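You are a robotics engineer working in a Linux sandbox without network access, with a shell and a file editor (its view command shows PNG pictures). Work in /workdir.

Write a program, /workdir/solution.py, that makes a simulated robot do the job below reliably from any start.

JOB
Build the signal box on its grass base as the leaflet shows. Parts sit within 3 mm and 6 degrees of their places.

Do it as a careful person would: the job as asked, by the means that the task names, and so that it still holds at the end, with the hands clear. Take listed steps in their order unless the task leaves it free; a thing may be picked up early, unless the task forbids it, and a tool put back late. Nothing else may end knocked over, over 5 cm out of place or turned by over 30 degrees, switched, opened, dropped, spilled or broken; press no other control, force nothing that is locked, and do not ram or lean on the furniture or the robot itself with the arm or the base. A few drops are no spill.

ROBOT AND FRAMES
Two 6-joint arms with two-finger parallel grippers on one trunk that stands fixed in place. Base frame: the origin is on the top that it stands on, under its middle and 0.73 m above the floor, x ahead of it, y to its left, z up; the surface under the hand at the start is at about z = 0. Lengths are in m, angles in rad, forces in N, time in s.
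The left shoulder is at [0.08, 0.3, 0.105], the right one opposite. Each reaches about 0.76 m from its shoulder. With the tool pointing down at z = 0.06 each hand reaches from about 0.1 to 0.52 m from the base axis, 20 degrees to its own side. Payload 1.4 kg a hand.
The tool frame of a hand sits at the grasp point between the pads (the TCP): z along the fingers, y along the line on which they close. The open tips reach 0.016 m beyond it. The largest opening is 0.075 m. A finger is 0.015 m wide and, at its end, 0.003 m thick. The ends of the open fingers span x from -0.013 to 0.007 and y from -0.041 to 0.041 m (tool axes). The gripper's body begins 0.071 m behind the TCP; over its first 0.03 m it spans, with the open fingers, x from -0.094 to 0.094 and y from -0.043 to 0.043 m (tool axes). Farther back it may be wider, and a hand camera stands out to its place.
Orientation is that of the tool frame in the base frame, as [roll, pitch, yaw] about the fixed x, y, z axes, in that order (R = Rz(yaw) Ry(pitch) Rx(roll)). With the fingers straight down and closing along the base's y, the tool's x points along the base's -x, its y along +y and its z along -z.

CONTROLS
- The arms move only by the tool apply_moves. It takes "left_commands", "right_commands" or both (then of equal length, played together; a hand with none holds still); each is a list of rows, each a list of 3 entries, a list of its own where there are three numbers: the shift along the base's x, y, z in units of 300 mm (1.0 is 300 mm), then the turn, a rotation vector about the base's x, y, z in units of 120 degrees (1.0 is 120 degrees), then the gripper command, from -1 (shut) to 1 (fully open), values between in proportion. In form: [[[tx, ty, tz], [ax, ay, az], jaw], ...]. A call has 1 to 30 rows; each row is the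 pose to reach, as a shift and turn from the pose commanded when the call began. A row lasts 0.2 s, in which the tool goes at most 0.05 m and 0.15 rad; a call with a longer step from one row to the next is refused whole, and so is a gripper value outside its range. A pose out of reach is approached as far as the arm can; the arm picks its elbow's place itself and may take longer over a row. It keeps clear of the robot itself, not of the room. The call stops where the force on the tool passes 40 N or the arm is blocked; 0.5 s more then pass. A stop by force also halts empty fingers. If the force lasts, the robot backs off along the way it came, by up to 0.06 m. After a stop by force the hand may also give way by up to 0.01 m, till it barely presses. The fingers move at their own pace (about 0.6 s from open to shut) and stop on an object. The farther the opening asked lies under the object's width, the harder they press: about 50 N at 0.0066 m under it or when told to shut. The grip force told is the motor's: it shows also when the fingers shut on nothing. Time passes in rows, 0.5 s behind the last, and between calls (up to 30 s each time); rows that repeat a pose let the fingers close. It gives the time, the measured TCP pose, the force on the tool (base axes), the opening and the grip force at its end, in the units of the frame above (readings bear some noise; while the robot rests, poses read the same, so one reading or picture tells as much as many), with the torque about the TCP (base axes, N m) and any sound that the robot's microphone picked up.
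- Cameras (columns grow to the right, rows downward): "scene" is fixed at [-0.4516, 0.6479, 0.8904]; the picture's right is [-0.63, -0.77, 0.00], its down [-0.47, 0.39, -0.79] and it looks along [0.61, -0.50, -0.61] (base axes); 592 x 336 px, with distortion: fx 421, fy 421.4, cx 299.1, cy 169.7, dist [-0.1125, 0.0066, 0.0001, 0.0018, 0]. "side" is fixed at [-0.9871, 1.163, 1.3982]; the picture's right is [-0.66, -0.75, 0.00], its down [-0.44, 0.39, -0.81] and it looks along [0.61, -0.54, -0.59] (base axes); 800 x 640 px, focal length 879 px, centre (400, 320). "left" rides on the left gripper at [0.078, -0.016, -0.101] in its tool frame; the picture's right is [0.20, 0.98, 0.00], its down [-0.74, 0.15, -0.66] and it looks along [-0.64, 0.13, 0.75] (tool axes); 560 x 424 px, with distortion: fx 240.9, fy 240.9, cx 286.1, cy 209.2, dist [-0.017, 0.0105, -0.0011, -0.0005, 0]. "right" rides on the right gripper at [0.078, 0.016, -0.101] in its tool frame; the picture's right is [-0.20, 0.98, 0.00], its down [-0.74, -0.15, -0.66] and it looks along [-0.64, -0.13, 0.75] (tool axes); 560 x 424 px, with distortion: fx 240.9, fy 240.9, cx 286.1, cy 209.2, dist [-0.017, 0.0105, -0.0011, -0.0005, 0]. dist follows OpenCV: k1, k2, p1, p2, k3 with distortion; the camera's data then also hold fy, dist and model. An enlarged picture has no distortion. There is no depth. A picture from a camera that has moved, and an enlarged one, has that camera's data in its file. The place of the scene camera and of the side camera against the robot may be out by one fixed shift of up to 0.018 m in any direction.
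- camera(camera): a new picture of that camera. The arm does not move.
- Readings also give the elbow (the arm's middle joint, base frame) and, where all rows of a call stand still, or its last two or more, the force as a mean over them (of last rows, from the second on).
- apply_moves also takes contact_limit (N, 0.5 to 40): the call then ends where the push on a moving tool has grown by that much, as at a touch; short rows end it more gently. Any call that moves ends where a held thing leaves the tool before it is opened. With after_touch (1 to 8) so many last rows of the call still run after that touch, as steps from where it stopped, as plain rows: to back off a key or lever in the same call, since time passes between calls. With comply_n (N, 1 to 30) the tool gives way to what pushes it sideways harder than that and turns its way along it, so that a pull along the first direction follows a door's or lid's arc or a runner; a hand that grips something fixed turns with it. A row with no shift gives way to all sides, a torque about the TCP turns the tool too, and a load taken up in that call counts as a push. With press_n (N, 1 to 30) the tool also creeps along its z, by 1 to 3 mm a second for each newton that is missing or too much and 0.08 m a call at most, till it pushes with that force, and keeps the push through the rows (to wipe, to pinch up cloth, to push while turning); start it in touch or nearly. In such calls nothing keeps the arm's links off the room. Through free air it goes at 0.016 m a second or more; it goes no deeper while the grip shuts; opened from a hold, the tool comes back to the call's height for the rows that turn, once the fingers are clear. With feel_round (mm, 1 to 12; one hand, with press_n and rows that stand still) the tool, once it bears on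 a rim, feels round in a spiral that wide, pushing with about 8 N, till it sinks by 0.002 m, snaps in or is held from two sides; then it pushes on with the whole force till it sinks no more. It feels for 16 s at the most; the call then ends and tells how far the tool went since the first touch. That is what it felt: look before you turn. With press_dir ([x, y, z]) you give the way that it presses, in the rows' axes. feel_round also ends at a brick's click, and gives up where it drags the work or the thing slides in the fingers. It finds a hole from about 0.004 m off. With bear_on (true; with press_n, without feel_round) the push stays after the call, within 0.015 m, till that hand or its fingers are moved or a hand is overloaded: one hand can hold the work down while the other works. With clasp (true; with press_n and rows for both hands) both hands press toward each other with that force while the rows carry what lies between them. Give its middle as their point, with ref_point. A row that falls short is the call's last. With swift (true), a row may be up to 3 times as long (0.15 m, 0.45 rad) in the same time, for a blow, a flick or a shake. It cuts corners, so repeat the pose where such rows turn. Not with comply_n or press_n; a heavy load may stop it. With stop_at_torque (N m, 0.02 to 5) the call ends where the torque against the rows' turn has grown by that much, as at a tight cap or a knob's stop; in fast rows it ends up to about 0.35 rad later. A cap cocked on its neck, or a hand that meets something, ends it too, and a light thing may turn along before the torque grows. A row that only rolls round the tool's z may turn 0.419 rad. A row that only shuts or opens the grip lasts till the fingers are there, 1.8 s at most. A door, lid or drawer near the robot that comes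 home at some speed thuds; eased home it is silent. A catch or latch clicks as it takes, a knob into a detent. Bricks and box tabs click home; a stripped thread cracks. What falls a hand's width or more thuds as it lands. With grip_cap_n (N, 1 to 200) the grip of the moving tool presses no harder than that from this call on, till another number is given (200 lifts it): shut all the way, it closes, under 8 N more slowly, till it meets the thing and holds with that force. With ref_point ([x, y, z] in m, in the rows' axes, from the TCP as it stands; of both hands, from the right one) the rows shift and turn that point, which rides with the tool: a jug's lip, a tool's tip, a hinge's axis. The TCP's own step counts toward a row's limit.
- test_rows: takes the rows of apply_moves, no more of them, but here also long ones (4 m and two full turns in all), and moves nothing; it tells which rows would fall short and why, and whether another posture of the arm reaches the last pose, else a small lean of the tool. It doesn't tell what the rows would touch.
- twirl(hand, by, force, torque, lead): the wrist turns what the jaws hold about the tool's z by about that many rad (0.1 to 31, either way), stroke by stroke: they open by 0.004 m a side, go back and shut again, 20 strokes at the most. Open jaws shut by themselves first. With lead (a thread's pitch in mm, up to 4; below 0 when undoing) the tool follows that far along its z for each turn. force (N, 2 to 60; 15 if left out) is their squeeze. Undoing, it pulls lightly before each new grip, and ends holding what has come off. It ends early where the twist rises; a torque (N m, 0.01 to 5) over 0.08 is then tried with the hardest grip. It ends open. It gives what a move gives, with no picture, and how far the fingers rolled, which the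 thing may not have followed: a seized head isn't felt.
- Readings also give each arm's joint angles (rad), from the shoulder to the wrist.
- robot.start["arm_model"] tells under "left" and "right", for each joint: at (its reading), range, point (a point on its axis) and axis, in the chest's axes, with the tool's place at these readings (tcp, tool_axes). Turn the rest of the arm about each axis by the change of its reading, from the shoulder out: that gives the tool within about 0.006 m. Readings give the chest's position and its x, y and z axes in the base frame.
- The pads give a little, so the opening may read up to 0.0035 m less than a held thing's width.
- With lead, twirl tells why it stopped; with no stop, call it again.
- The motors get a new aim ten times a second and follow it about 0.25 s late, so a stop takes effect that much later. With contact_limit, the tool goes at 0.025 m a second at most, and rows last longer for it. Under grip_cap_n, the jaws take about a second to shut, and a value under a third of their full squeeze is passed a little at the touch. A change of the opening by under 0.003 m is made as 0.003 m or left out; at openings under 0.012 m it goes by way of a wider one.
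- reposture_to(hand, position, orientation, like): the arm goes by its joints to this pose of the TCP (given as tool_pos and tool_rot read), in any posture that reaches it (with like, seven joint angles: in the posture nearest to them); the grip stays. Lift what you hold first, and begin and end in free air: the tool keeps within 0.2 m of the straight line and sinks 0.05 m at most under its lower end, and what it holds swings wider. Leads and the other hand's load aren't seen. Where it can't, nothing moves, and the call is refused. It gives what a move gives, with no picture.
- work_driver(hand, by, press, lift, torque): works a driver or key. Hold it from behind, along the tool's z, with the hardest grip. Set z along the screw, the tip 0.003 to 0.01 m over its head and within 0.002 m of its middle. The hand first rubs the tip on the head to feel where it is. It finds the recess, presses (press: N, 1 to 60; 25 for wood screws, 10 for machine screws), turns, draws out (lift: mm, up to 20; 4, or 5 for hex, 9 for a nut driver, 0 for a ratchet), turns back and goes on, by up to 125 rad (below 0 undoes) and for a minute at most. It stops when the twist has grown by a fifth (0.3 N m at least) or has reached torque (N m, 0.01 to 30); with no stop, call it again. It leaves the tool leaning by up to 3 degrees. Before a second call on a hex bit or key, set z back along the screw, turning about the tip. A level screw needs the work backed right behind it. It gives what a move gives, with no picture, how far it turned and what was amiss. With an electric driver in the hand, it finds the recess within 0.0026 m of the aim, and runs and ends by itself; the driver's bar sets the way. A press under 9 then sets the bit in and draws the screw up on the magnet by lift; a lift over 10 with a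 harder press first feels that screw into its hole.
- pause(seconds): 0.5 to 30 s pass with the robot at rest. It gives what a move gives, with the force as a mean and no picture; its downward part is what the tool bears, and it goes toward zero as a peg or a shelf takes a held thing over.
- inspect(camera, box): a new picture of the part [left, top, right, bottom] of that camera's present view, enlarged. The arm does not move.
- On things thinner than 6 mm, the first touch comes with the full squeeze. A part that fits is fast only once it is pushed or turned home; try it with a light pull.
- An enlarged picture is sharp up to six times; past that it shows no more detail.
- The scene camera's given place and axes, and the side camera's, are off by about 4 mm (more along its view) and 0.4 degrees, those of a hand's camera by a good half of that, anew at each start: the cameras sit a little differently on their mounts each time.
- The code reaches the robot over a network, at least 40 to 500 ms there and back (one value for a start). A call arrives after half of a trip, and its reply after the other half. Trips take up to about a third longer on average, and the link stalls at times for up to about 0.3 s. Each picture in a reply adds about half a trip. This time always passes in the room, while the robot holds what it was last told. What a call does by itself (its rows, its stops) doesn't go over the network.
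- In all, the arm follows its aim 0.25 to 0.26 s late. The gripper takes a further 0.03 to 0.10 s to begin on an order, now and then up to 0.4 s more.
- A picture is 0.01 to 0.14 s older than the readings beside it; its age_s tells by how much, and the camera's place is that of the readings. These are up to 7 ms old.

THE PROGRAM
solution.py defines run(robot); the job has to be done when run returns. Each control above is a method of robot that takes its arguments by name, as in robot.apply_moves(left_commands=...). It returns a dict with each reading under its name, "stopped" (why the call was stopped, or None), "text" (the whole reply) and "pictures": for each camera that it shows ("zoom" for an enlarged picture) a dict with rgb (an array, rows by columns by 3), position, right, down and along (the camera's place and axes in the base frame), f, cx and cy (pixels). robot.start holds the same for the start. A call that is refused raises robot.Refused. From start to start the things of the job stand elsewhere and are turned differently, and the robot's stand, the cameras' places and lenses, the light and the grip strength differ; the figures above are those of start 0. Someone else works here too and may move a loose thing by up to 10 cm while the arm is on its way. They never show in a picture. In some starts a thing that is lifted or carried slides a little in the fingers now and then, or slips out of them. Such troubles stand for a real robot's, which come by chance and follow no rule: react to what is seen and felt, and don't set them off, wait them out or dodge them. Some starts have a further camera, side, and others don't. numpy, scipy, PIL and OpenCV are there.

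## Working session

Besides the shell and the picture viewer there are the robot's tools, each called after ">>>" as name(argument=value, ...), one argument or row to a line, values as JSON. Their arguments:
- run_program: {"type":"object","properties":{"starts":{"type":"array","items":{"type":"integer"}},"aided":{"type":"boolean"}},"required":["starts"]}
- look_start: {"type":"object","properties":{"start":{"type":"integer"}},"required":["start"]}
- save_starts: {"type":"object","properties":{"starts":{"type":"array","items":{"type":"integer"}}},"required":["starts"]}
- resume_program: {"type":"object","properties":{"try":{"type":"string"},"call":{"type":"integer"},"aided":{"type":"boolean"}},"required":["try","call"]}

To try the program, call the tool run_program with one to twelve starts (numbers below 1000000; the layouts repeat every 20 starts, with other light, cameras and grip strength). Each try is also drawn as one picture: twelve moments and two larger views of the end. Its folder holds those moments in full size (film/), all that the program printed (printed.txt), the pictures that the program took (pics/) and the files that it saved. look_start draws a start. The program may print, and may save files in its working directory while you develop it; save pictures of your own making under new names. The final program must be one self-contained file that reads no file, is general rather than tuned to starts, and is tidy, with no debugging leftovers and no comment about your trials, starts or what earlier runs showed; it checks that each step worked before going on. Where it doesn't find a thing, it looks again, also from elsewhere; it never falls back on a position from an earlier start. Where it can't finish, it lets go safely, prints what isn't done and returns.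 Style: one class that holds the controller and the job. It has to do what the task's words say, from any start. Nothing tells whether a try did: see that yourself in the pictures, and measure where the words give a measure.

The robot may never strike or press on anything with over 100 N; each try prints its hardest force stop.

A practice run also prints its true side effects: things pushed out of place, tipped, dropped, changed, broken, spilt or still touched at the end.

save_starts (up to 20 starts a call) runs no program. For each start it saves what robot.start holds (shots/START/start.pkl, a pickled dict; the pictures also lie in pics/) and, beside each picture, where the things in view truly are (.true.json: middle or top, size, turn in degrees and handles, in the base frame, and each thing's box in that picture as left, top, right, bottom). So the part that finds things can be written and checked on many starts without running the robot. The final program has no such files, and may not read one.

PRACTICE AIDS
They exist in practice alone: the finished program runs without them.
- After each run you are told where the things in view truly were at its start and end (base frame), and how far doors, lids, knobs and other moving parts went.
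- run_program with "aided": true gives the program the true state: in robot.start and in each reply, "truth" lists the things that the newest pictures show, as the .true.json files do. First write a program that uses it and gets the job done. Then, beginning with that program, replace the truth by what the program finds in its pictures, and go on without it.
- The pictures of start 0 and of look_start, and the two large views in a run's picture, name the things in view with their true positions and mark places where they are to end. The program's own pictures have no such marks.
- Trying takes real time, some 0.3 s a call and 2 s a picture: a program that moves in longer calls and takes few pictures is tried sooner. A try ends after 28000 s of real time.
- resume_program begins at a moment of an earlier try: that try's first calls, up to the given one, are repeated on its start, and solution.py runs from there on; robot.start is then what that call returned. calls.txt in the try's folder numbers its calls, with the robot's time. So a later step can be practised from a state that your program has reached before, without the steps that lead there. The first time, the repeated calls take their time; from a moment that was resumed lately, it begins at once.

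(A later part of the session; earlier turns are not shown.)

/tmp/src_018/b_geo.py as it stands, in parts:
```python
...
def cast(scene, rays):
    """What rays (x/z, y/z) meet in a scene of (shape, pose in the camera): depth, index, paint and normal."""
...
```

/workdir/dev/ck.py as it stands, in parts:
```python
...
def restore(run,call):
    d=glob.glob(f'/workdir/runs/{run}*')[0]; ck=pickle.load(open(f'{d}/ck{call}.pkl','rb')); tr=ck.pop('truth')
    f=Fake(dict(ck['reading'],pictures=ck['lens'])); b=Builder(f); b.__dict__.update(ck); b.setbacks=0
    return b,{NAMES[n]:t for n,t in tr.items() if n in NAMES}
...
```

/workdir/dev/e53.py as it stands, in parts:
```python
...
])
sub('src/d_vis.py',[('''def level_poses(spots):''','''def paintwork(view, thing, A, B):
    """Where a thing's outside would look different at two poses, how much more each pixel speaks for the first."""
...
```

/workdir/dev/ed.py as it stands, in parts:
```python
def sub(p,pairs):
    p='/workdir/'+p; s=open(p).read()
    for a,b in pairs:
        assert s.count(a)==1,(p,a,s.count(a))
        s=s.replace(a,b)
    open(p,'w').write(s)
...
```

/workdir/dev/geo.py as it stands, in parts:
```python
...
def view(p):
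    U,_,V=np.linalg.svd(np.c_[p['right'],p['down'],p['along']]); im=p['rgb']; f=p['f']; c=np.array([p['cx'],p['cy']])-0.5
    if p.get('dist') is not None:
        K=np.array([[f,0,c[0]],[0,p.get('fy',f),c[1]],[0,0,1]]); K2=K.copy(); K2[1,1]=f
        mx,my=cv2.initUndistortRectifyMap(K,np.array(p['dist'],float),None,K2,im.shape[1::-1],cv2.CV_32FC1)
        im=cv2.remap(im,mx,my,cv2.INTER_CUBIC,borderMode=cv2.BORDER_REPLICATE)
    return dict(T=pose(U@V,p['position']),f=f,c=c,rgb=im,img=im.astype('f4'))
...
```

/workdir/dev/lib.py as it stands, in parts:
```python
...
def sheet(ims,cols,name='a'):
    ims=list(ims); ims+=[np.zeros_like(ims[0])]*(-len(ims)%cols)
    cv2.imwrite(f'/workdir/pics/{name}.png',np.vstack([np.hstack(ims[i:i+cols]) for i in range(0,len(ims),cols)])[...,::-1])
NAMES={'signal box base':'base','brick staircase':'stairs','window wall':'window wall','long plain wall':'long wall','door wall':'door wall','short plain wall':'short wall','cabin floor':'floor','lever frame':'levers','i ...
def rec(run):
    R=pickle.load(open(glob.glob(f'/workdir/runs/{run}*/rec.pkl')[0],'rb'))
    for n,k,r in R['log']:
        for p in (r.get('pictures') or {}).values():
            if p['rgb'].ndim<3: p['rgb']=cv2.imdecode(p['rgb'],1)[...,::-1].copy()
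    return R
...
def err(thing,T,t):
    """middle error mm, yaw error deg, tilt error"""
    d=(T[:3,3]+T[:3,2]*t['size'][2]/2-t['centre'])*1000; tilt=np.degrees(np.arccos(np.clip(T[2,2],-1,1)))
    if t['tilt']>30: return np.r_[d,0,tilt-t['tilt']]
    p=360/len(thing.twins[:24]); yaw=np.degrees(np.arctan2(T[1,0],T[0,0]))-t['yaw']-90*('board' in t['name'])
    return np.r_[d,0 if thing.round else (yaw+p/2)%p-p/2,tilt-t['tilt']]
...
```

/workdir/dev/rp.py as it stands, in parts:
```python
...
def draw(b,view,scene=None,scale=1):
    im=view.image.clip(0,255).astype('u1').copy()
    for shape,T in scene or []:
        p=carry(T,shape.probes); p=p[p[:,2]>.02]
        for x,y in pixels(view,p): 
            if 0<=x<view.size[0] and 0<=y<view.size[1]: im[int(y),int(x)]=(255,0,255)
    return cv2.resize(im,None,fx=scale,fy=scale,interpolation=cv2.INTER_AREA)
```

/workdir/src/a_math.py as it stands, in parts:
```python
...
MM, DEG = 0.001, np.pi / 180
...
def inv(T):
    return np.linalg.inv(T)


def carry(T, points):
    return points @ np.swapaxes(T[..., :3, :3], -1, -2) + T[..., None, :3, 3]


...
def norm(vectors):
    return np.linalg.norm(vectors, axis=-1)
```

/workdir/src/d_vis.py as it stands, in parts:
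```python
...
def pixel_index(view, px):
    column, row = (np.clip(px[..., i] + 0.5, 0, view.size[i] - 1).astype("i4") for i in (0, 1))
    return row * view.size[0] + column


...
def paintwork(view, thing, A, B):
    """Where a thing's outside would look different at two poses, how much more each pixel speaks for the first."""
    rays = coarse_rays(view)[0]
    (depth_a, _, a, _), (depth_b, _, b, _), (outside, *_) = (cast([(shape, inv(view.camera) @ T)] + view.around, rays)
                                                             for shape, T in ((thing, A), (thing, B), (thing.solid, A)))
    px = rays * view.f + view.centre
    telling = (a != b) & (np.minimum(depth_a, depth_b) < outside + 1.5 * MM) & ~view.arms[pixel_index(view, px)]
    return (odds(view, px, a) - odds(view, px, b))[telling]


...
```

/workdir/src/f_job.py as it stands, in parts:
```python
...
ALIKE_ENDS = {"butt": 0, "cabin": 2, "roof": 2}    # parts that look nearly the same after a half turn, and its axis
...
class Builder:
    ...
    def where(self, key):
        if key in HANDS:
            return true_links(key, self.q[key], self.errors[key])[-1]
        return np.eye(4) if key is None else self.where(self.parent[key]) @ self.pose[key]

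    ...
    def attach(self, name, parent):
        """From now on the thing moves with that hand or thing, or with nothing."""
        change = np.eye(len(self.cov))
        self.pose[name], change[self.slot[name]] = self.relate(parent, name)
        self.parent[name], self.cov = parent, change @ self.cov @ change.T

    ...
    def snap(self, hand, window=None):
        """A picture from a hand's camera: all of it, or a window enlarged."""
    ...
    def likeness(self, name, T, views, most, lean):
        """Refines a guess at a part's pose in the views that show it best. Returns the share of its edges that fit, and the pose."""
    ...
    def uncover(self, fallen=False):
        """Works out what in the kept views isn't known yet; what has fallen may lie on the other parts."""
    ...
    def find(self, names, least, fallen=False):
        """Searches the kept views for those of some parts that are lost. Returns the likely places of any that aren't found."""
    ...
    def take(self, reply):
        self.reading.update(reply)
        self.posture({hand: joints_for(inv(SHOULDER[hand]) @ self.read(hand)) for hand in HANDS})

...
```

```bash
cd /workdir; cat dev/devtail.py dev/rec.py dev/opts_main.py dev/ck.py dev/rp.py; for s in 145 148; do echo == $s; grep -E "DROP|FAILED|!!" runs/036_start$s/log.txt | cut -c1-170; done
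```

```text
NAMES={'signal box base':'base','brick staircase':'stairs','window wall':'window wall','long plain wall':'long wall','door wall':'door wall','short plain wall':'short wall','cabin floor':'floor','lever frame':'levers','iron stove':'stove','glazed cabin':'cabin','slate roof':'roof','brick chimney':'chimney','water butt':'butt'}
def true_of(t):
    T=pose(turn=(0,0,t['yaw']*DEG))@pose(turn=(t['tilt']*DEG,0,0)); T[:3,3]=np.array(t['centre'])-T[:3,2]*t['size'][2]/2; return T
RESUME_FILE=RESUME and '/workdir/runs/%s/ck%d.pkl'%RESUME
class Dev(Builder):
    def __init__(s,r):
        s.out=open('log.txt','w',buffering=1); s.troubles=[]; s.depth=0; s.meas=[]; 
        if RESUME:
            ck=pickle.load(open(RESUME_FILE,'rb')); r.truth=ck.pop('truth'); now=r.start; r.start=dict(now,pictures=ck['lens']); r.offset=RESUME[1]
        super().__init__(r)
        if RESUME: s.__dict__.update(ck); s.take(now)
    def say(s,*a): print('%d'%(len(s.robot.log)+s.robot.offset),' '.join(' '.join(map(str,a)).split()).replace('[ ','[').replace(' ]',']'),file=s.out)
    def truth(s): return {NAMES[n]:t for n,t in s.robot.truth.items() if n in NAMES}
    def measure(s,view,name):
        r=super().measure(view,name)
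        if r is not None: s.meas.append(name.split()[0]+('' if r else '(MISS)'))
        return r
    def observe(s,hand,points=None):
        s.meas=[]; r=super().observe(hand,points); 
        if VERBOSE>1 or 'MISS' in ''.join(s.meas): s.say('obs',hand[0],'wide' if points is None else 'zoom',' '.join(s.meas))
        return r
    def search(s,name,views,fallen):
        l,T=super().search(name,views,fallen); t=s.truth().get(name); e=None
        if t and T is not None:
            p=360/len(s.kit[name].twins[:24] if s.kit[name].round else s.kit[name].twins[:2] if 'wall' in name else s.kit[name].twins)
            e=np.r_[(T[:3,3]+T[:3,2]*t['size'][2]/2-t['centre'])*1000,(np.degrees(np.arctan2(T[1,0],T[0,0]))-t['yaw']+p/2)%p-p/2,np.degrees(np.arccos(np.clip(T[2,2],-1,1)))-t['tilt']]
        s.say('search',name,round(l,2),None if e is None else e.round())
        return l,T
    def tell_ends(s,name):
        L=s.likeness; out=[]
        def l(*a): r=L(*a); out.append(round(r[0],3)); return r
        s.likeness=l; super().tell_ends(name); del s.likeness; s.say('ends',out)
    def study(s,middle,half):
        s.say('study',np.round(middle,2),half); super().study(middle,half)
    def find_panel(s,name,near):
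        super().find_panel(name,near); t=s.robot.truth.get('signal box '+name); T=s.where(name)@at(96*(name=='leaflet'))
        if t: s.say('panel',name,((T[:2,3]-t['centre'][:2])*1000).round(),round(np.degrees(twist_of(T)[5])-t['yaw']-90))
    KEEP='pose parent cov errors q jaw width lost misses setbacks ground front sides mount lens reading'.split()
    def advance(s,name):
        pickle.dump(dict({k:getattr(s,k) for k in s.KEEP},truth=s.robot.truth),open('ck%d.pkl'%(len(s.robot.log)+s.robot.offset),'wb')); return super().advance(name)
    def feel(s,hand):
        a=s.where(hand); super().feel(hand); s.say('FEEL',(s.where(hand)-a)[:3,3]*1000,s.reading['stopped'],s.reading['text'][:250] if VERBOSE else '')
    def plan(s,name):
        t=time.process_time(); p=super().plan(name); G=s.where(name)@p.grasp
        s.say('plan',name,p.hand,'cost %.1f'%p.cost,'pass' if not hasattr(p,'spot') else 'spot' if p.spot is not None else 'seat',(p.grasp[:3,3]*1000).round(),'dir',p.grasp[:3,2],'w',p.width,'skew %.2f'%p.skew if p.skew else '','%.1fs'%(time.process_time()-t)); return p
    def reach(s,hand,*targets,**k):
        r=super().reach(hand,*targets,**k); target=targets[-1]; d=(s.where(hand)-target)[:3,3]*1000
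        if VERBOSE and len(targets)==1: s.say('reach z %.1f'%(target[2,3]*1000),d.round(1),'F',np.array(s.reading[hand+'_ft_force']),'op %.1f'%(s.reading[hand+'_opening']*1000),(s.reading['stopped'] or '')[:40])
        return r
    def settle(s,hand,target,tol):
        n=len(s.robot.log); super().settle(hand,target,tol)
        if VERBOSE: s.say('settle',len(s.robot.log)-n,'%.1f'%(s.stray(hand,target)*1000))
    def watch(s,hand,name,goal):
        r=super().watch(hand,name,goal); s.seen=' '.join(''.join(c for c,n in (('P',name),('b','base'),('o',s.kit[name].on)) if n in x) or '-' for x in r); s.rel(name); return r
    def rel(s,name):
        th=s.kit[name]; m=min((twist_of(inv(x)@s.where(name)) for x in s.seats(name)),key=lambda m:norm(m[3:])); tr=s.truth(); x=''
        if name in tr and 'base' in tr:
            a=(inv(true_of(tr['base']))@np.r_[tr[name]['centre'],1])[:3]*1000; b=(inv(s.where('base'))@s.where(name)@[0,0,tr[name]['size'][2]/2,1])[:3]*1000; x='err %s tilt %s'%((b-a).round(1),tr[name]['tilt'])
        s.say('  rel',s.seen,(m[:3]*1000).round(1),np.degrees(m[3:]).round(1),x)
    def verdict(s):
        tr=s.truth(); B=inv(true_of(tr['base'])); out=[]
        for name in list(s.kit)[1:]:
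            P=np.eye(4); n=name
            while n!='base': P,n=s.kit[n].place@P,s.kit[n].on
            t=tr[name]; d=norm((B@np.r_[t['centre'],1]-P@[0,0,t['size'][2]/2,1])[:3])*1000; p=360/(2 if 'wall' in name else len(s.kit[name].twins))
            y=0 if s.kit[name].round else abs((t['yaw']-tr['base']['yaw']-np.degrees(twist_of(P)[5])+p/2)%p-p/2)
            out.append((round(float(d),1),round(y),t['tilt'],name))
        bad=[o for o in out if o[0]>3 or o[1]>4 or o[2]>4]
        return 'BAD %d %s'%(len(bad),bad[:2]) if bad else 'OK %s'%(max(out),)
def traced(n):
    f=getattr(Dev,n)
    def g(s,*a,**k):
        s.say('>',n,*[x if isinstance(x,str) else '' for x in a]); s.depth+=1
        try: return f(s,*a,**k)
        except (RuntimeError,s.robot.Refused) as e:
            if not getattr(e,'told',0): e.told=1; s.say('!!',e); s.troubles.append(str(e)[:60])
            raise
        finally: s.depth-=1
    setattr(Dev,n,g)
for n in TRACE: traced(n)
def run(robot):
    r=Rec(robot); b=Dev(r); t=time.process_time()
    try: main(b)
    except Exception: print('\n'.join(l[:150] for l in traceback.format_exc().split('\n')[-9:] if '~' not in l and '^' not in l))
    try: r.camera(camera='scene'); v=b.verdict()
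    except Exception as e: v=repr(e)
    print('cpu %d'%(time.process_time()-t),v,b.troubles[:6]); b.say('END',v)
    r.save()

import pickle, time, traceback
np.set_printoptions(precision=2, suppress=True, linewidth=200)
def pack(r):
    return dict(r,pictures={c:dict(p,rgb=cv2.imencode('.jpg',p['rgb'][...,::-1],[cv2.IMWRITE_JPEG_QUALITY,97,cv2.IMWRITE_JPEG_SAMPLING_FACTOR,cv2.IMWRITE_JPEG_SAMPLING_FACTOR_444])[1]) for c,p in r['pictures'].items()}) if r.get('pictures') else r
class Rec:
    offset=0
    def __init__(s, robot):
        s.r, s.start, s.Refused, s.log, s.truth = robot, robot.start, robot.Refused, [], {t['name']: t for t in robot.start.get('truth', [])}
    def __getattr__(s, name):
        def call(**k):
            r = getattr(s.r, name)(**k)
            s.truth.update({t['name']: t for t in r.get('truth', [])})
            s.log.append((name, k, pack(r))); return r
        return call
    def save(s):
        pickle.dump(dict(start=s.start, log=s.log), open('rec.pkl', 'wb'))
CHEAT=False; VERBOSE=True; RESUME=None; TRACE=('seek','recover','refind','pick','put','hand_over','fit','survey','plan')
def main(b): b.build()
from fake import *
def restore(run,call):
    d=glob.glob(f'/workdir/runs/{run}*')[0]; ck=pickle.load(open(f'{d}/ck{call}.pkl','rb')); tr=ck.pop('truth')
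    f=Fake(dict(ck['reading'],pictures=ck['lens'])); b=Builder(f); b.__dict__.update(ck); b.setbacks=0
    return b,{NAMES[n]:t for n,t in tr.items() if n in NAMES}
def why(b,hand,q):
    fr=true_links(hand,q[None],b.errors[hand]); sp=balls(fr); T=fr[:,-1]; G=gripper(hand,round(b.reading[hand+'_opening']/MM)); o={}
    o['other']=ball_gap(sp[:,2:],b.arm_balls(OTHER[hand],b.q[OTHER[hand]]))[0]-.01; o['mast']=ball_gap(sp[:,2:],MAST)[0]-.01; o['self']=ball_gap(sp[:,14:17],sp[:,2:6])[0]+.01; o['cam']=norm(carry(T,CAMERA_BODY[hand])-sp[:,2:6,:3]).min()-.064; o['out']=outreach(q)-.04
    for nm,(P,r) in (('arm',(sp[0,4:14,:3],sp[0,4:14,3])),('grip',(carry(T[0],G.probes),0))):
        x,y,z=P.T
        for k,v in (('ground',z-b.ground),('front',.9*(np.minimum(b.front+.4*z,BACK_WALL)-x)),('right',y-b.sides[0]),('left',b.sides[1]-y)): o[nm+k]=(v-r).min()
    for n in b.known():
        if n!=b.load(hand):
            o[n]=min(gap(G,T,b.things[n].solid,b.where(n))[0],(nearness(b.things[n].solid,carry(inv(b.where(n)),sp[0,4:14,:3]))-sp[0,4:14,3]).min())
            if b.load(hand): o[n]=min(o[n],gap(b.things[b.load(hand)].solid,T@b.pose[b.load(hand)],b.things[n].solid,b.where(n))[0])
    return ' '.join('%s:%.0f'%(k,o[k]*1000) for k in sorted(o,key=o.get)[:3])
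from lib import *
class Done(Exception): pass
class Replay:
    class Refused(Exception): pass
    def __init__(s,run):
        s.R=rec(run); s.start=s.R['start']; s.i=0; s.stop=len(s.R['log'])
    def __getattr__(s,name):
        def call(**k):
            if s.i>=s.stop: raise Done()
            n,kk,r=s.R['log'][s.i]
            if n!=name: raise Done('diverged at %d'%s.i)
            s.i+=1; return r
        return call
def surveyed(run):
    """a builder with the views of the recorded first survey"""
    r=Replay(run); b=Builder(r); log=r.R['log']; n0=0
    first=int([l for l in open(glob.glob(f'/workdir/runs/{run}*/log.txt')[0]) if 'search' in l][0].split()[0])
    while r.i<first:
        n,k,rep=log[r.i]
        if n=='apply_moves': r.i+=1; b.take(rep)
        else: b.views.append(b.snap(k['camera'],k.get('box')))
    tr={}
    for rep in [r.start]+[x[2] for x in log[:first]]:
        for t in rep.get('truth',[]):
            if t['name'] in NAMES: tr[NAMES[t['name']]]=t
    return b,tr
def draw(b,view,scene=None,scale=1):
    im=view.image.clip(0,255).astype('u1').copy()
    for shape,T in scene or []:
        p=carry(T,shape.probes); p=p[p[:,2]>.02]
        for x,y in pixels(view,p): 
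            if 0<=x<view.size[0] and 0<=y<view.size[1]: im[int(y),int(x)]=(255,0,255)
    return cv2.resize(im,None,fx=scale,fy=scale,interpolation=cv2.INTER_AREA)
== 145
146 DROP butt row 7 hand z 0.082 ([0.202, -0.394, 0.021], 151.0, 0)
147 !! the butt has slipped out of the fingers
174 !! no way to take the butt to its place
174 !! no way to take the butt to its place
174 !! no way to take the butt to its place
272 !! the butt is not where it was
286 DROP stairs row 7 hand z 0.144 ([0.402, -0.402, 0.047], -91.0, 0)
287 !! the stairs has slipped out of the fingers
389 DROP short wall row 12 hand z 0.139 ([0.392, 0.06, 0.003], -13.0, 90)
390 !! the short wall has slipped out of the fingers
471 DROP long wall row 7 hand z 0.132 ([0.425, 0.29, 0.024], -88.0, 90)
472 !! the long wall has slipped out of the fingers
486 !! no way to take the long wall to its place
486 !! no way to take the long wall to its place
486 !! no way to take the long wall to its place
486 !! no way to take the long wall to its place
486 !! no way to take the long wall to its place
486 !! no way to take the long wall to its place
486 !! no way to take the long wall to its place
486 !! no way to take the long wall to its place
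486 !! no way to take the long wall to its place
486 !! no way to take the long wall to its place
486 !! no way to take the long wall to its place
486 !! no way to take the long wall to its place
486 FAILED long wall no way to take the long wall to its place
498 DROP door wall row 9 hand z 0.126 ([0.422, 0.175, 0.035], -8.0, 0)
499 !! the door wall has slipped out of the fingers
557 DROP window wall row 15 hand z 0.159 ([0.377, 0.097, 0.009], -56.0, 94)
558 !! the window wall has slipped out of the fingers
635 DROP floor row 8 hand z 0.125 ([0.291, 0.254, 0.025], -97.0, 0)
636 !! the floor has slipped out of the fingers
703 DROP stove row 10 hand z 0.155 ([0.449, 0.086, 0.008], -140.0, 90)
704 !! the stove has slipped out of the fingers
851 DROP levers row 10 hand z 0.154 ([0.344, 0.075, 0.015], -45.0, 0)
852 !! the levers has slipped out of the fingers
923 DROP cabin row 15 hand z 0.154 ([0.39, -0.227, 0.03], -37.0, 0)
924 !! the cabin has slipped out of the fingers
1012 DROP roof row 14 hand z 0.155 ([0.252, -0.243, 0.028], 16.0, 0)
1013 !! the roof has slipped out of the fingers
1090 DROP chimney row 6 hand z 0.066 ([0.363, -0.466, 0.007], -71.0, 90)
1091 !! the chimney has slipped out of the fingers
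== 148
103 DROP butt row 9 hand z 0.095 ([0.183, -0.438, 0.021], -110.0, 0)
104 !! the butt has slipped out of the fingers
131 !! no way to take the butt to its place
131 !! no way to take the butt to its place
131 !! no way to take the butt to its place
131 !! no way to take the butt to its place
141 !! no way to take the butt to its place
195 DROP stairs row 7 hand z 0.122 ([0.395, -0.399, 0.047], -88.0, 0)
196 !! the stairs has slipped out of the fingers
253 DROP short wall row 12 hand z 0.155 ([0.255, 0.006, 0.019], -174.0, 90)
254 !! the short wall has slipped out of the fingers
277 !! no way to take the short wall to its place
656 !! the cabin is not where it was
836 DROP long wall row 5 hand z 0.116 ([0.442, 0.29, 0.035], -90.0, 0)
837 !! the long wall has slipped out of the fingers
893 DROP door wall row 10 hand z 0.125 ([0.393, 0.169, 0.035], -11.0, 0)
894 !! the door wall has slipped out of the fingers
953 DROP window wall row 13 hand z 0.127 ([0.433, 0.114, 0.018], -101.0, 90)
954 !! the window wall has slipped out of the fingers
1029 DROP floor row 9 hand z 0.136 ([0.293, 0.229, 0.036], -80.0, 16)
1030 !! the floor has slipped out of the fingers
1665 !! the stove is not where it was
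1743 DROP stove row 8 hand z 0.156 ([0.226, 0.139, 0.025], 58.0, 0)
1744 !! the stove has slipped out of the fingers
1802 DROP levers row 8 hand z 0.135 ([0.314, 0.125, 0.023], -92.0, 0)
1803 !! the levers has slipped out of the fingers
1862 DROP cabin row 15 hand z 0.220 ([0.38, -0.237, 0.046], 123.0, 90)
1863 !! the cabin has slipped out of the fingers
1890 !! no way to take the cabin to its place
1890 !! no way to take the cabin to its place
1890 !! no way to take the cabin to its place
1890 !! no way to take the cabin to its place
1890 !! no way to take the cabin to its place
1890 !! no way to take the cabin to its place
1890 !! no way to take the cabin to its place
1890 !! no way to take the cabin to its place
1890 !! no way to take the cabin to its place
1890 !! no way to take the cabin to its place
1890 !! no way to take the cabin to its place
1890 !! no way to take the cabin to its place
1890 FAILED cabin no way to take the cabin to its place
```

```bash
cd /workdir; for s in 145 148; do echo == $s; awk '/DROP butt/{p=1} p&&/ends|search butt|plan butt/{print} /DROP stairs/{exit}' runs/036_start$s/log.txt | cut -c1-150 | head -16; done; for s in 149 157; do echo == $s; grep -E "DROP|FAILED|ends|!!" runs/036_start$s/log.txt | cut -c1-110 | uniq; done; cat dev/mo.py; grep -n "def rec" -A12 dev/lib.py
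```

```text
== 145
161 search butt 0.65 [1. 4. 6. 2. 0.]
174 ends [np.float64(0.689), np.float64(0.643)]
174 > plan butt
174 > plan butt
174 > plan butt
174 > plan butt
174 plan butt right cost 42.4 pass [-4. 0. 6.] dir [0.38 -0. 0.92] w 0.0194 3.1s
185 > plan butt
185 plan butt left cost 41.7 pass [-1. 3. 28.] dir [0.07 -0.25 -0.97] w 0.0194 1.5s
200 > plan butt
200 plan butt left cost 0.2 seat [-3. 3. 28.] dir [0.06 -0.26 -0.96] w 0.0194 0.0s
223 > plan butt
223 plan butt right cost 1.3 seat [-0. 0. 33.] dir [0.03 -0.13 -0.99] w 0.0194 1.7s
235 > plan butt
235 plan butt right cost 0.2 seat [-0. -0. 33.] dir [0.03 -0.13 -0.99] w 0.0194 0.0s
267 > plan butt
== 148
118 search butt 0.66 [-3. -0. 5. -1. 0.]
131 ends [np.float64(0.69), np.float64(0.533)]
131 > plan butt
131 > plan butt
131 > plan butt
131 > plan butt
131 > plan butt
131 plan butt right cost 42.5 pass [-2. 4. 2.] dir [0.13 -0.22 0.97] w 0.0194 2.7s
141 > plan butt
142 > plan butt
142 plan butt left cost 40.2 pass [1. 1. 24.] dir [0. 0. -1.] w 0.0194 1.5s
157 > plan butt
157 plan butt left cost 0.6 seat [0. 1. 24.] dir [-0. -0.02 -1.] w 0.0194 0.1s
== 149
70 ends [np.float64(0.716), np.float64(0.675)]
83 ends [np.float64(0.9), np.float64(0.836)]
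94 DROP butt row 9 hand z 0.110 ([0.3, -0.303, 0.021], 96.0, 0)
95 !! the butt has slipped out of the fingers
123 ends [np.float64(0.788), np.float64(0.661)]
123 !! no way to take the butt to its place
150 !! the butt has slipped out of the fingers
184 ends [np.float64(0.688), np.float64(0.663)]
231 !! the butt has slipped out of the fingers
260 ends [np.float64(0.695), np.float64(0.588)]
306 DROP stairs row 5 hand z 0.115 ([0.406, -0.303, 0.047], -90.0, 0)
307 !! the stairs has slipped out of the fingers
393 DROP short wall row 14 hand z 0.223 ([0.461, 0.176, 0.003], 8.0, 90)
394 !! the short wall has slipped out of the fingers
572 DROP long wall row 15 hand z 0.192 ([0.399, 0.334, 0.034], 177.0, 13)
573 !! the long wall has slipped out of the fingers
595 !! the long wall is not where it was
609 !! no way to take the long wall to its place
617 !! the fingers were held up on their way down to the long wall
626 !! the fingers were held up on their way down to the long wall
634 !! the fingers were held up on their way down to the long wall
642 !! the fingers were held up on their way down to the long wall
651 !! the fingers were held up on their way down to the long wall
673 !! the fingers were held up on their way down to the long wall
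682 !! the fingers were held up on their way down to the long wall
690 !! the fingers were held up on their way down to the long wall
699 !! the fingers were held up on their way down to the long wall
704 !! the door wall is not where it was
704 FAILED long wall the door wall is not where it was
717 DROP door wall row 7 hand z 0.126 ([0.427, 0.266, 0.021], -9.0, 69)
718 !! the door wall has slipped out of the fingers
799 DROP window wall row 14 hand z 0.131 ([0.418, 0.271, 0.024], -152.0, 90)
800 !! the window wall has slipped out of the fingers
892 DROP floor row 7 hand z 0.109 ([0.277, 0.369, 0.025], -90.0, 0)
893 !! the floor has slipped out of the fingers
951 DROP stove row 5 hand z 0.100 ([0.241, 0.249, 0.025], -90.0, 0)
952 !! the stove has slipped out of the fingers
1009 DROP levers row 11 hand z 0.149 ([0.346, 0.168, 0.015], -128.0, 0)
1010 !! the levers has slipped out of the fingers
1069 DROP cabin row 6 hand z 0.110 ([0.411, -0.173, 0.03], -92.0, 0)
1070 !! the cabin has slipped out of the fingers
1097 ends [np.float64(0.763), np.float64(0.735)]
1142 DROP roof row 8 hand z 0.104 ([0.279, -0.205, 0.028], 16.0, 0)
1143 !! the roof has slipped out of the fingers
1175 ends [np.float64(0.896), np.float64(0.837)]
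1247 DROP chimney row 15 hand z 0.075 ([0.315, -0.313, 0.015], -63.0, 90)
1248 !! the chimney has slipped out of the fingers
== 157
71 ends [np.float64(0.774), np.float64(0.76)]
83 ends [np.float64(0.927), np.float64(0.867)]
95 DROP butt row 5 hand z 0.051 ([0.252, -0.256, 0.013], 164.0, 72)
96 !! the butt has slipped out of the fingers
123 ends [np.float64(0.705), np.float64(0.587)]
166 DROP stairs row 10 hand z 0.129 ([0.4, -0.176, 0.047], -84.0, 0)
167 !! the stairs has slipped out of the fingers
256 DROP short wall row 15 hand z 0.157 ([0.314, 0.272, 0.01], -90.0, 90)
257 !! the short wall has slipped out of the fingers
422 DROP long wall row 5 hand z 0.120 ([0.448, 0.485, 0.024], -85.0, 90)
423 !! the long wall has slipped out of the fingers
537 DROP door wall row 9 hand z 0.147 ([0.441, 0.379, 0.036], 99.0, 90)
538 !! the door wall has slipped out of the fingers
602 DROP window wall row 14 hand z 0.142 ([0.421, 0.317, 0.018], -132.0, 100)
603 !! the window wall has slipped out of the fingers
759 !! the window wall has slipped out of the fingers
895 DROP floor row 9 hand z 0.126 ([0.281, 0.461, 0.025], -98.0, 0)
896 !! the floor has slipped out of the fingers
954 DROP stove row 6 hand z 0.107 ([0.244, 0.359, 0.025], -91.0, 0)
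955 !! the stove has slipped out of the fingers
1016 DROP levers row 8 hand z 0.114 ([0.338, 0.336, 0.023], -114.0, 0)
1017 !! the levers has slipped out of the fingers
1071 DROP cabin row 9 hand z 0.164 ([0.418, -0.007, 0.03], -5.0, 0)
1072 !! the cabin has slipped out of the fingers
1101 ends [np.float64(0.756), np.float64(0.724)]
1145 DROP roof row 9 hand z 0.112 ([0.274, -0.121, 0.028], -126.0, 0)
1146 !! the roof has slipped out of the fingers
1174 ends [np.float64(0.915), np.float64(0.863)]
1249 DROP chimney row 11 hand z 0.088 ([0.381, -0.147, 0.015], -146.0, 90)
1250 !! the chimney has slipped out of the fingers
from lib import *
R=rec(sys.argv[1]); ims=[]; off=int(os.environ.get('OFF',0))
for c in sys.argv[2:]:
    im=cv2.resize(list(R['log'][int(c)-1-off][2]['pictures'].values())[0]['rgb'],(480,362),interpolation=cv2.INTER_AREA); cv2.putText(im,c,(4,20),0,.7,(0,255,255),2); ims.append(im)
sheet(ims,3 if len(ims)!=4 else 2)
11:def rec(run):
12-    R=pickle.load(open(glob.glob(f'/workdir/runs/{run}*/rec.pkl')[0],'rb'))
13-    for n,k,r in R['log']:
14-        for p in (r.get('pictures') or {}).values():
15-            if p['rgb'].ndim<3: p['rgb']=cv2.imdecode(p['rgb'],1)[...,::-1].copy()
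16-    return R
17-def true_of(t):
18-    """middle, yaw, tilt -> pose (upright things only are exact)"""
19-    T=pose(turn=(0,0,t['yaw']*DEG))@pose(turn=(t['tilt']*DEG,0,0)); T[:3,3]=np.array(t['centre'])-T[:3,2]*t['size'][2]/2
20-    return T@at(yaw=90) if 'board' in t['name'] else T
21-def truths(R):
22-    tr={}
23-    for r in [R['start']]+[r for n,k,r in R['log']]:
```

```bash
cd /workdir/dev; cat t32.py; python3 t32.py 036_start148 butt 95 190 2>&1 | tail -30; awk '$1>=118 && $1<=135' ../runs/036_start148/log.txt | cut -c1-160; awk '$1>=118 && $1<=131' ../runs/036_start148/calls.txt | cut -c1-100
```

```text
from lib import *
run,name=sys.argv[1:3]; R=rec(run); last=None
for i,(n,k,r) in enumerate(R['log']):
    for t in r.get('truth',[]):
        if NAMES.get(t['name'])==name and int(sys.argv[3])<=i+1<=int(sys.argv[4]):
            x=(t['centre'],t['yaw'],t['tilt'])
            if x!=last: print(i+1,*x); last=x
    if n=='apply_moves' and int(sys.argv[3])<=i+1<=int(sys.argv[4]) and len(sys.argv)>5:
        h=[h for h in HANDS if h+'_commands' in k][0]; print(i+1,h,len(k[h+'_commands']),r[h+'_tool_pos'],r[h+'_opening'],r['time'],r['stopped'],r.get('sound'))
95 [0.132, -0.456, 0.013] -122.0 0
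101 [0.131, -0.455, 0.013] -121.0 0
102 [0.133, -0.456, 0.051] -121.0 0
103 [0.183, -0.438, 0.021] -110.0 0
140 [0.183, -0.438, 0.021] -110.0 1
141 [0.183, -0.44, 0.059] -110.0 1
142 [0.184, -0.44, 0.12] -110.0 2
143 [0.465, -0.073, 0.277] -151.0 70
144 [0.447, 0.03, 0.276] -153.0 83
145 [0.447, 0.03, 0.275] -153.0 83
155 [0.45, 0.03, 0.273] -154.0 83
156 [0.449, 0.03, 0.273] -154.0 83
159 [0.163, -0.019, 0.096] 153.0 178
160 [0.163, -0.02, 0.096] 153.0 178
162 [0.163, -0.02, 0.096] 153.0 179
165 [0.165, -0.021, 0.037] 151.0 179
166 [0.164, -0.018, 0.034] 151.0 179
167 [0.166, -0.022, 0.037] 151.0 178
168 [0.165, -0.02, 0.034] 152.0 178
171 [0.164, -0.019, 0.037] 152.0 179
172 [0.164, -0.02, 0.038] 152.0 179
173 [0.164, -0.02, 0.036] 152.0 179
174 [0.164, -0.02, 0.033] 152.0 179
175 [0.164, -0.019, 0.029] 152.0 178
176 [0.164, -0.019, 0.029] 152.0 179
179 [0.164, -0.019, 0.029] 152.0 180
118 search butt 0.66 [-3. -0. 5. -1. 0.]
118 > seek
118 study [0.18 -0.44 0.02] 0.02
122 study [0.18 -0.44 0.02] 0.02
126 study [0.18 -0.44 0.02] 0.02
131 ends [np.float64(0.69), np.float64(0.533)]
131 > plan butt
131 !! no way to take the butt to its place
131 > recover
131 > plan butt
131 !! no way to take the butt to its place
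131 > recover
131 > plan butt
131 !! no way to take the butt to its place
131 > recover
131 > plan butt
131 !! no way to take the butt to its place
131 > recover
131 > plan butt
131 plan butt right cost 42.5 pass [-2. 4. 2.] dir [0.13 -0.22 0.97] w 0.0194 2.7s
131 > pick butt
118 326.0 s inspect
119 335.4 s apply_moves
120 335.7 s inspect
121 342.2 s apply_moves
122 342.5 s inspect
123 349.5 s apply_moves
124 349.8 s inspect
125 354.9 s apply_moves
126 355.2 s inspect
127 362.5 s apply_moves
128 364.5 s apply_moves
129 364.8 s inspect
130 371.7 s apply_moves
131 372.0 s inspect
```

```bash
cd /workdir/dev; awk '$1>=170 && $1<=182' ../runs/036_start148/calls.txt | tr '\n' ';'; python3 mo.py 036_start148 120 122 126 129 131 179 2>&1 | tail -3
```

```text
170 481.9 s inspect;171 485.5 s apply_moves;172 488.5 s apply_moves;173 491.5 s apply_moves;174 493.3 s apply_moves;175 511.3 s apply_moves;176 513.0 s apply_moves;177 513.3 s inspect;178 513.8 s inspect;179 515.5 s apply_moves;180 517.8 s apply_moves;181 518.1 s inspect;182 518.6 s inspect;    im=cv2.resize(list(R['log'][int(c)-1-off][2]['pictures'].values())[0]['rgb'],(480,362),interpolation=cv2.INTER_AREA); cv2.putText(im,c,(4,20),0,.7,(0,255,255),2); ims.append(im)
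                  ~~~~~~~~~~~~~~~~~~~~~~~~~~~~~~~~~~~~~~~~~~~~~~~~~~~~^^^
IndexError: list index out of range
```

```bash
cd /workdir/dev; python3 mo.py 036_start148 120 122 126 129 181 182 2>&1 | tail -3; ls -la ../pics/a.png
```

```text
-rw-r--r-- 1 agent agent 1124918 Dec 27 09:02 ../pics/a.png
```

View /workdir/pics/a.png

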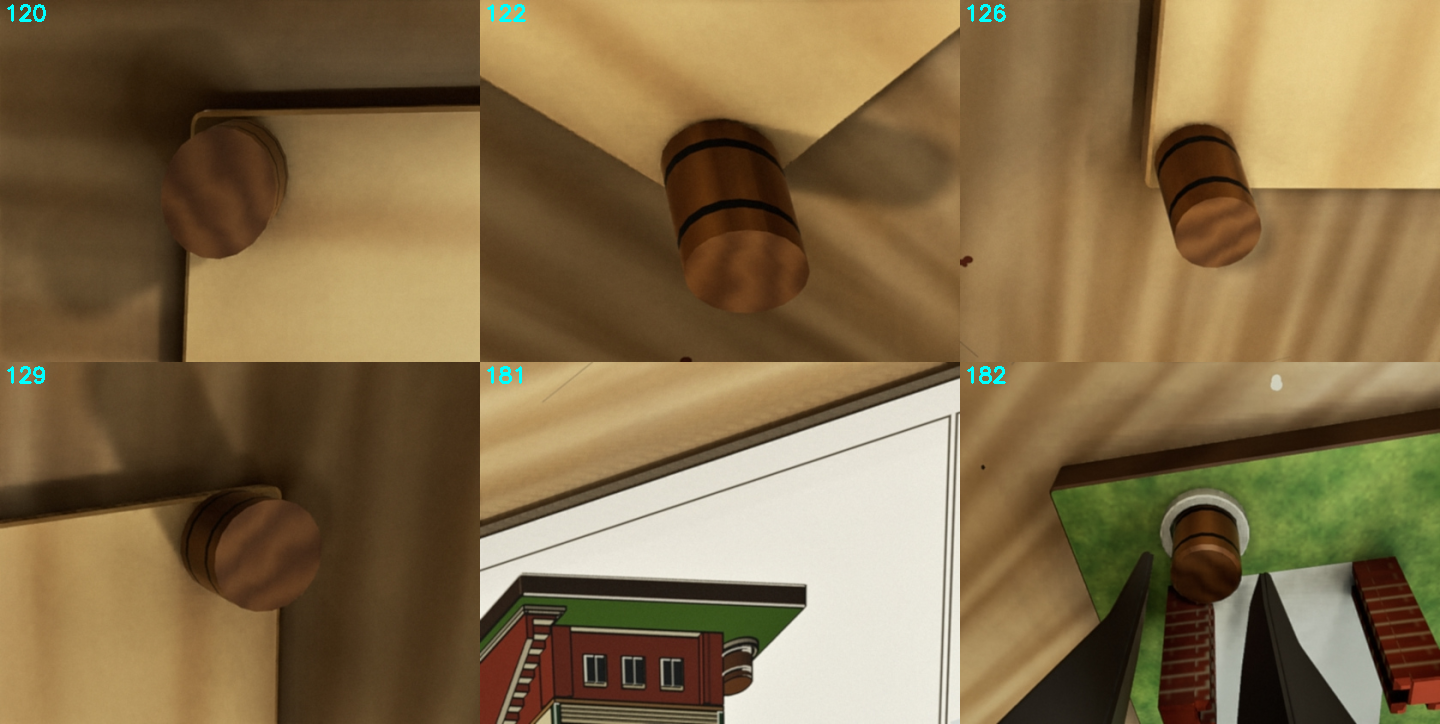

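```bash
cd /workdir/dev; cat t57.py; cat par.sh; cat fake.py | head -50; cd ../runs; for d in 03[3-6]*; do awk -v d=$d '/search (butt|cabin|roof)/{n=$3} /ends/{print d, $1, n, $3, $4}' $d/log.txt 2>/dev/null; done | sed 's/np.float64//g' | grep -v roof | head -70
```

```text
from rp import *
for run in sys.argv[1:]:
    b,tr=surveyed(run); b.seek=lambda *a: None; b.tell_ends=lambda *a: None
    b.discover(); out=[]
    for name in ('cabin','roof','floor','base'):
        b.lost.add(name); b.uncover(); T=b.where(name); H=b.kit[name].half_turns[2]
        if abs(err(b.kit[name],T,tr[name])[3])>90: T=T@H
        v=np.concatenate([paintwork(view,b.kit[name],T,T@H) for view in b.views]+[np.zeros(50)])
        out.append('%s %.2f %.1f/%d'%(name,b.likeness(name,T,b.views,6,.5)[0]-b.likeness(name,T@H,b.views,6,.5)[0],v.mean(),len(v)-50)); b.lost.discard(name)
    b.lost.add('butt'); b.uncover(); tried=[]
    for i in range(4): tried.append(b.blind_spot(tried))
    print(run,*out,np.array(tried)[:,:2].round(2).tolist(),tr.get('butt',{}).get('centre'),flush=True)
#!/bin/bash
# par.sh script args... : splits the arguments over two processes
export OMP_NUM_THREADS=1; s=$1; shift; a=(); b=(); i=0
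for x in "$@"; do if ((i++ % 2)); then b+=("$x"); else a+=("$x"); fi; done
python3 $s "${a[@]}" > /tmp/par_a 2>&1 & python3 $s "${b[@]}" > /tmp/par_b 2>&1; wait; cat /tmp/par_a /tmp/par_b | tail -${N:-40} | cut -c1-${W:-260}
from lib import *
class Fake:
    """kinematic stand-in without pictures"""
    class Refused(Exception): pass
    def __init__(s,start): s.start=start; s.T={h:toolof(start,h) for h in HANDS}; s.n=0
    def apply_moves(s,**k):
        r={'stopped':None,'time':0}
        for h in HANDS:
            rows=k.get(h+'_commands')
            if rows:
                P=np.array([[0,0,0]]+[x[0] for x in rows])*.3; R=Rotation.from_rotvec(np.array([[0,0,0]]+[x[1] for x in rows])*120*DEG)
                assert norm(np.diff(P,axis=0)).max()<.05 and (R[1:]*R[:-1].inv()).magnitude().max()<.15
                s.T[h][:3,3]+=P[-1]; s.T[h][:3,:3]=R[-1].as_matrix()@s.T[h][:3,:3]; s.n+=len(rows); r[h+'_opening']=(rows[-1][2]+1)/2*.075
            r[h+'_tool_pos']=s.T[h][:3,3].copy(); r[h+'_tool_rot']=Rotation.from_matrix(s.T[h][:3,:3]).as_euler('xyz')
        return r
    def test_rows(s,**k): s.tests=getattr(s,'tests',0)+1; return {'text':''}
    def camera(s,camera):
        p=dict(s.start['pictures'][camera]); C=s.T[camera]@inv(toolof(s.start,camera))@frame(p['position'],p['right'],p['down'],p['along'])
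        p.update(position=C[:3,3],right=C[:3,0],down=C[:3,1],along=C[:3,2]); print(camera,s.T[camera][:3,3],C[:3,3],s.n); return {'pictures':{camera:p}}
if __name__=='__main__':
  for n in(0,1):
    t=time.time(); f=Fake(pickle.load(open(f'/workdir/shots/{n}/start.pkl','rb'))); b=Builder(f); print(time.time()-t); b.survey(); print(time.time()-t,f.T['left'][:3,3])
034_start132 85 butt [(0.717), (0.624)]
034_start135 70 butt [(0.778), (0.681)]
035_start126 68 butt [(0.793), (0.722)]
035_start135 72 butt [(0.792), (0.696)]
036_start145 121 butt [(0.804), (0.782)]
036_start145 135 butt [(0.926), (0.861)]
036_start145 174 butt [(0.689), (0.643)]
036_start145 953 cabin [(0.791), (0.768)]
036_start148 77 butt [(0.748), (0.715)]
036_start148 90 butt [(0.869), (0.794)]
036_start148 131 butt [(0.69), (0.533)]
036_start148 490 cabin [(0.69), (0.668)]
036_start148 619 cabin [(0.732), (0.713)]
036_start148 753 cabin [(0.708), (0.672)]
036_start148 1890 cabin [(0.706), (0.688)]
036_start149 70 butt [(0.716), (0.675)]
036_start149 83 butt [(0.9), (0.836)]
036_start149 123 butt [(0.788), (0.661)]
036_start149 184 butt [(0.688), (0.663)]
036_start149 260 butt [(0.695), (0.588)]
036_start149 1097 cabin [(0.763), (0.735)]
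036_start157 71 butt [(0.774), (0.76)]
036_start157 83 butt [(0.927), (0.867)]
036_start157 123 butt [(0.705), (0.587)]
036_start157 1101 cabin [(0.756), (0.724)]
```

```bash
cd /workdir/dev; python3 - <<'E'
from ed import *
import os; os.chdir('/workdir')
sub('src/d_vis.py','''    (depth_a, _, a, _), (depth_b, _, b, _), (outside, *_) = (cast([(shape, inv(view.camera) @ T)] + view.around, rays)
                                                             for shape, T in ((thing, A), (thing, B), (thing.solid, A)))
    px = rays * view.f + view.centre
    telling = (a != b) & (np.minimum(depth_a, depth_b) < outside + 1.5 * MM) & ~view.arms[pixel_index(view, px)]
''','''    (depth_a, _, a, _), (depth_b, _, b, _), (outside, first, *_), (_, second, *_) = (
        cast([(shape, inv(view.camera) @ T)] + view.around, rays) for shape in (thing, thing.solid) for T in (A, B))
    px = rays * view.f + view.centre
    telling = (a != b) & (first == 0) & (second == 0) & (np.minimum(depth_a, depth_b) < outside + 1.5 * MM) & ~view.arms[pixel_index(view, px)]
''')
E
cat > t58.py <<'E'
from ck import *
import re
class Pics:
    class Refused(Exception): pass
    def inspect(s,**k): return s.rep
    camera=inspect
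def views_before(b,R,N,count):
    out=[]; idx=[i for i in range(N) if R['log'][i][0]=='inspect'][-count:]; P=Pics(); robot,b.robot=b.robot,P; reading=dict(b.reading)
    for i in idx:
        j=max(j for j in range(i) if R['log'][j][0]=='apply_moves'); b.take(R['log'][j][2]); P.rep=R['log'][i][2]; out.append(b.snap(R['log'][i][1]['camera'],R['log'][i][1]['box']))
    b.robot=robot; b.take(reading); return out
def truth_at(R,N):
    tr={}
    for rep in [R['start']]+[x[2] for x in R['log'][:N]]:
        for t in rep.get('truth',[]):
            if t['name'] in NAMES: tr[NAMES[t['name']]]=t
    return tr
if __name__=='__main__':
  for run in sys.argv[1:]:
    R=rec(run); d=glob.glob(f'/workdir/runs/{run}*')[0]; cks=sorted(int(re.findall(r'ck(\d+)',f)[0]) for f in glob.glob(d+'/ck*.pkl'))
    L=[l.split() for l in open(d+'/log.txt')]
    for n,l in enumerate(L):
        if l[1]!='ends': continue
        N=int(l[0]); c=[c for c in cks if c>=N]
        if not c: continue
        b,_=restore(run,c[0]); mid=np.array([float(x) for x in re.findall(r'-?\d+\.\d*',' '.join(L[n-1][2:]))][:3])
        name=min(ALIKE_ENDS,key=lambda k:norm(b.where(k)[:2,3]-mid[:2])); b.views=views_before(b,R,N,6); t=truth_at(R,N)[name]
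        thing=b.kit[name]; b.lost.add(name); b.uncover(); turn=thing.half_turns[ALIKE_ENDS[name]]; T=b.where(name)
        if name=='butt':
            y=np.radians(t['yaw']); good=abs(np.degrees(np.arccos(T[2,2]))-t['tilt'])<90 if abs(t['tilt']-90)>20 else None
        else: good=abs(err(thing,T,t)[3])<90
        if good is False: T=T@turn
        (f,A),(s,B)=(b.likeness(name,T@w,b.views,6,2) for w in (np.eye(4),turn))
        v=np.concatenate([paintwork(view,thing,A,A@turn) for view in b.views]+[np.zeros(50)])
        print(run,N,name,'tilt',t['tilt'],'was',good,'%.3f %.3f diff %.3f votes %.2f/%d'%(f,s,f-s,v.mean(),len(v)-50),flush=True)
E
cd /workdir; cp dev/opts_main.py dev/opts.py; dev/mkdev.sh; cd dev; head -10 lib.py; ./par.sh t58.py 034_start132 034_start135 035_start126 035_start135 036_start145 036_start148 036_start149 036_start157
```

```text
1890 solution.py
import pickle,sys,os,json,time,glob
SRC=[f for f in ('a_math','b_col','b_geo','c_parts','d_vis','e_arm','f_job') if os.path.exists(f'/workdir/src/{f}.py')]
for f in SRC: exec(compile(open(f'/workdir/src/{f}.py').read(),f'/workdir/src/{f}.py','exec'))
np.set_printoptions(precision=2,suppress=True,linewidth=200)
def toolof(r,h):
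    T=pose(r[h+'_tool_pos']); T[:3,:3]=Rotation.from_euler('xyz',r[h+'_tool_rot']).as_matrix(); return T
def sheet(ims,cols,name='a'):
    ims=list(ims); ims+=[np.zeros_like(ims[0])]*(-len(ims)%cols)
    cv2.imwrite(f'/workdir/pics/{name}.png',np.vstack([np.hstack(ims[i:i+cols]) for i in range(0,len(ims),cols)])[...,::-1])
NAMES={'signal box base':'base','brick staircase':'stairs','window wall':'window wall','long plain wall':'long wall','door wall':'door wall','short plain wall':'short wall','cabin floor':'floor','lever frame':'levers','iron stove':'stove','glazed cabin':'cabin','slate roof':'roof','brick chimney':'chimney','water butt':'butt','signal box roof board':'rboard','signal box wall board':'wboard'}
034_start132 85 butt tilt 90 was None 0.714 0.622 diff 0.092 votes 0.55/537
035_start126 68 butt tilt 90 was None 0.794 0.726 diff 0.068 votes 1.07/419
036_start145 121 cabin tilt 0 was True 0.790 0.768 diff 0.022 votes 2.65/1824
036_start145 135 roof tilt 0 was True 0.924 0.862 diff 0.061 votes 2.16/101
036_start145 174 butt tilt 0 was False 0.616 0.705 diff -0.088 votes 2.49/783
036_start145 953 cabin tilt 0 was True 0.790 0.768 diff 0.022 votes 2.53/1310
036_start145 1040 roof tilt 0 was True 0.912 0.850 diff 0.062 votes 0.75/26
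036_start149 70 cabin tilt 0 was True 0.745 0.687 diff 0.058 votes 2.74/2230
036_start149 83 roof tilt 0 was True 0.896 0.832 diff 0.064 votes 1.49/45
036_start149 123 butt tilt 0 was False 0.665 0.769 diff -0.104 votes 2.84/664
036_start149 184 butt tilt 90 was None 0.684 0.664 diff 0.020 votes 0.77/269
036_start149 260 butt tilt 90 was None 0.694 0.598 diff 0.095 votes 1.36/657
036_start149 1097 cabin tilt 0 was True 0.761 0.689 diff 0.072 votes 2.62/1538
036_start149 1175 roof tilt 0 was True 0.891 0.834 diff 0.057 votes 1.44/63
034_start135 70 butt tilt 90 was None 0.775 0.687 diff 0.088 votes 0.87/532
Traceback (most recent call last):
  File "/workdir/dev/t58.py", line 20, in <module>
    R=rec(run); d=glob.glob(f'/workdir/runs/{run}*')[0]; cks=sorted(int(re.findall(r'ck(\d+)',f)[0]) for f in glob.glob(d+'/ck*.pkl'))
  File "/workdir/dev/lib.py", line 12, in rec
    R=pickle.load(open(glob.glob(f'/workdir/runs/{run}*/rec.pkl')[0],'rb'))
                       ~~~~~~~~~~~~~~~~~~~~~~~~~~~~~~~~~~~~~~~~~~^^^
IndexError: list index out of rangeTraceback (most recent call last):
  File "<stdin>", line 3, in <module>
TypeError: sub() takes 2 positional arguments but 3 were given
```

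```bash
cd /workdir/dev; cat ed.py; ls ../runs/036_start148/ck1*.pkl | head; cat > t59.py <<'E'
from t58 import *
run='036_start148'; R=rec(run); b,_=restore(run,int(sys.argv[1])); name='butt'; t=truth_at(R,131)[name]; thing=b.kit[name]
b.attach(name,None); b.lost.add(name); b.take(R['log'][max(j for j in range(131) if R['log'][j][0]=='apply_moves')][2])
b.views=views_before(b,R,118,8); b.find([name],.6,True); print(err(thing,b.where(name),t),b.where(name)[2])
b.views=views_before(b,R,131,6); b.lost.add(name); b.uncover(); turn=thing.half_turns[0]; T=b.where(name)
for k in range(3):
    (f,A),(s,B)=(b.likeness(name,T@w,b.views,6,2) for w in (np.eye(4),turn))
    v=np.concatenate([paintwork(view,thing,A,A@turn) for view in b.views]+[np.zeros(50)])
    print(f,s,v.mean(),carry(A,thing.middle[None])*1000,A[2,:3],carry(B,thing.middle[None])*1000,B[2,:3],t['centre'])
    if k==0: sheet([draw(b,v,[(thing,inv(v.camera)@X)],.8) for X in (A,B) for v in b.views[:3]],3)
    T=A
E
python3 t59.py 106 2>&1 | tail -8
```

```text
def sub(p,pairs):
    p='/workdir/'+p; s=open(p).read()
    for a,b in pairs:
        assert s.count(a)==1,(p,a,s.count(a))
        s=s.replace(a,b)
    open(p,'w').write(s)
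def between(p,a,b,new):
    p='/workdir/'+p; s=open(p).read(); assert s.count(a)==1,(a,s.count(a)); i=s.index(a); j=s.index(b,i) if b else len(s)
    open(p,'w').write(s[:i]+new+s[j:])
../runs/036_start148/ck1016.pkl
../runs/036_start148/ck102.pkl
../runs/036_start148/ck1028.pkl
../runs/036_start148/ck1032.pkl
../runs/036_start148/ck1044.pkl
../runs/036_start148/ck1054.pkl
../runs/036_start148/ck106.pkl
../runs/036_start148/ck1072.pkl
../runs/036_start148/ck131.pkl
../runs/036_start148/ck141.pkl
[-2.76 -0.5   3.81  0.    0.14] [ 0.   -0.    1.    0.01]
0.6845437616387338 0.5105966742745354 -2.071867536209962 [[ 179.56 -438.05   28.28]] [-0.01 -0.01  1.  ] [[ 179.54 -437.98   28.16]] [-0.01  0.01 -1.  ] [0.183, -0.438, 0.021]
Traceback (most recent call last):
  File "/workdir/dev/t59.py", line 10, in <module>
    if k==0: sheet([draw(b,v,[(thing,inv(v.camera)@X)],.8) for X in (A,B) for v in b.views[:3]],3)
                    ^^^^
NameError: name 'draw' is not defined
```

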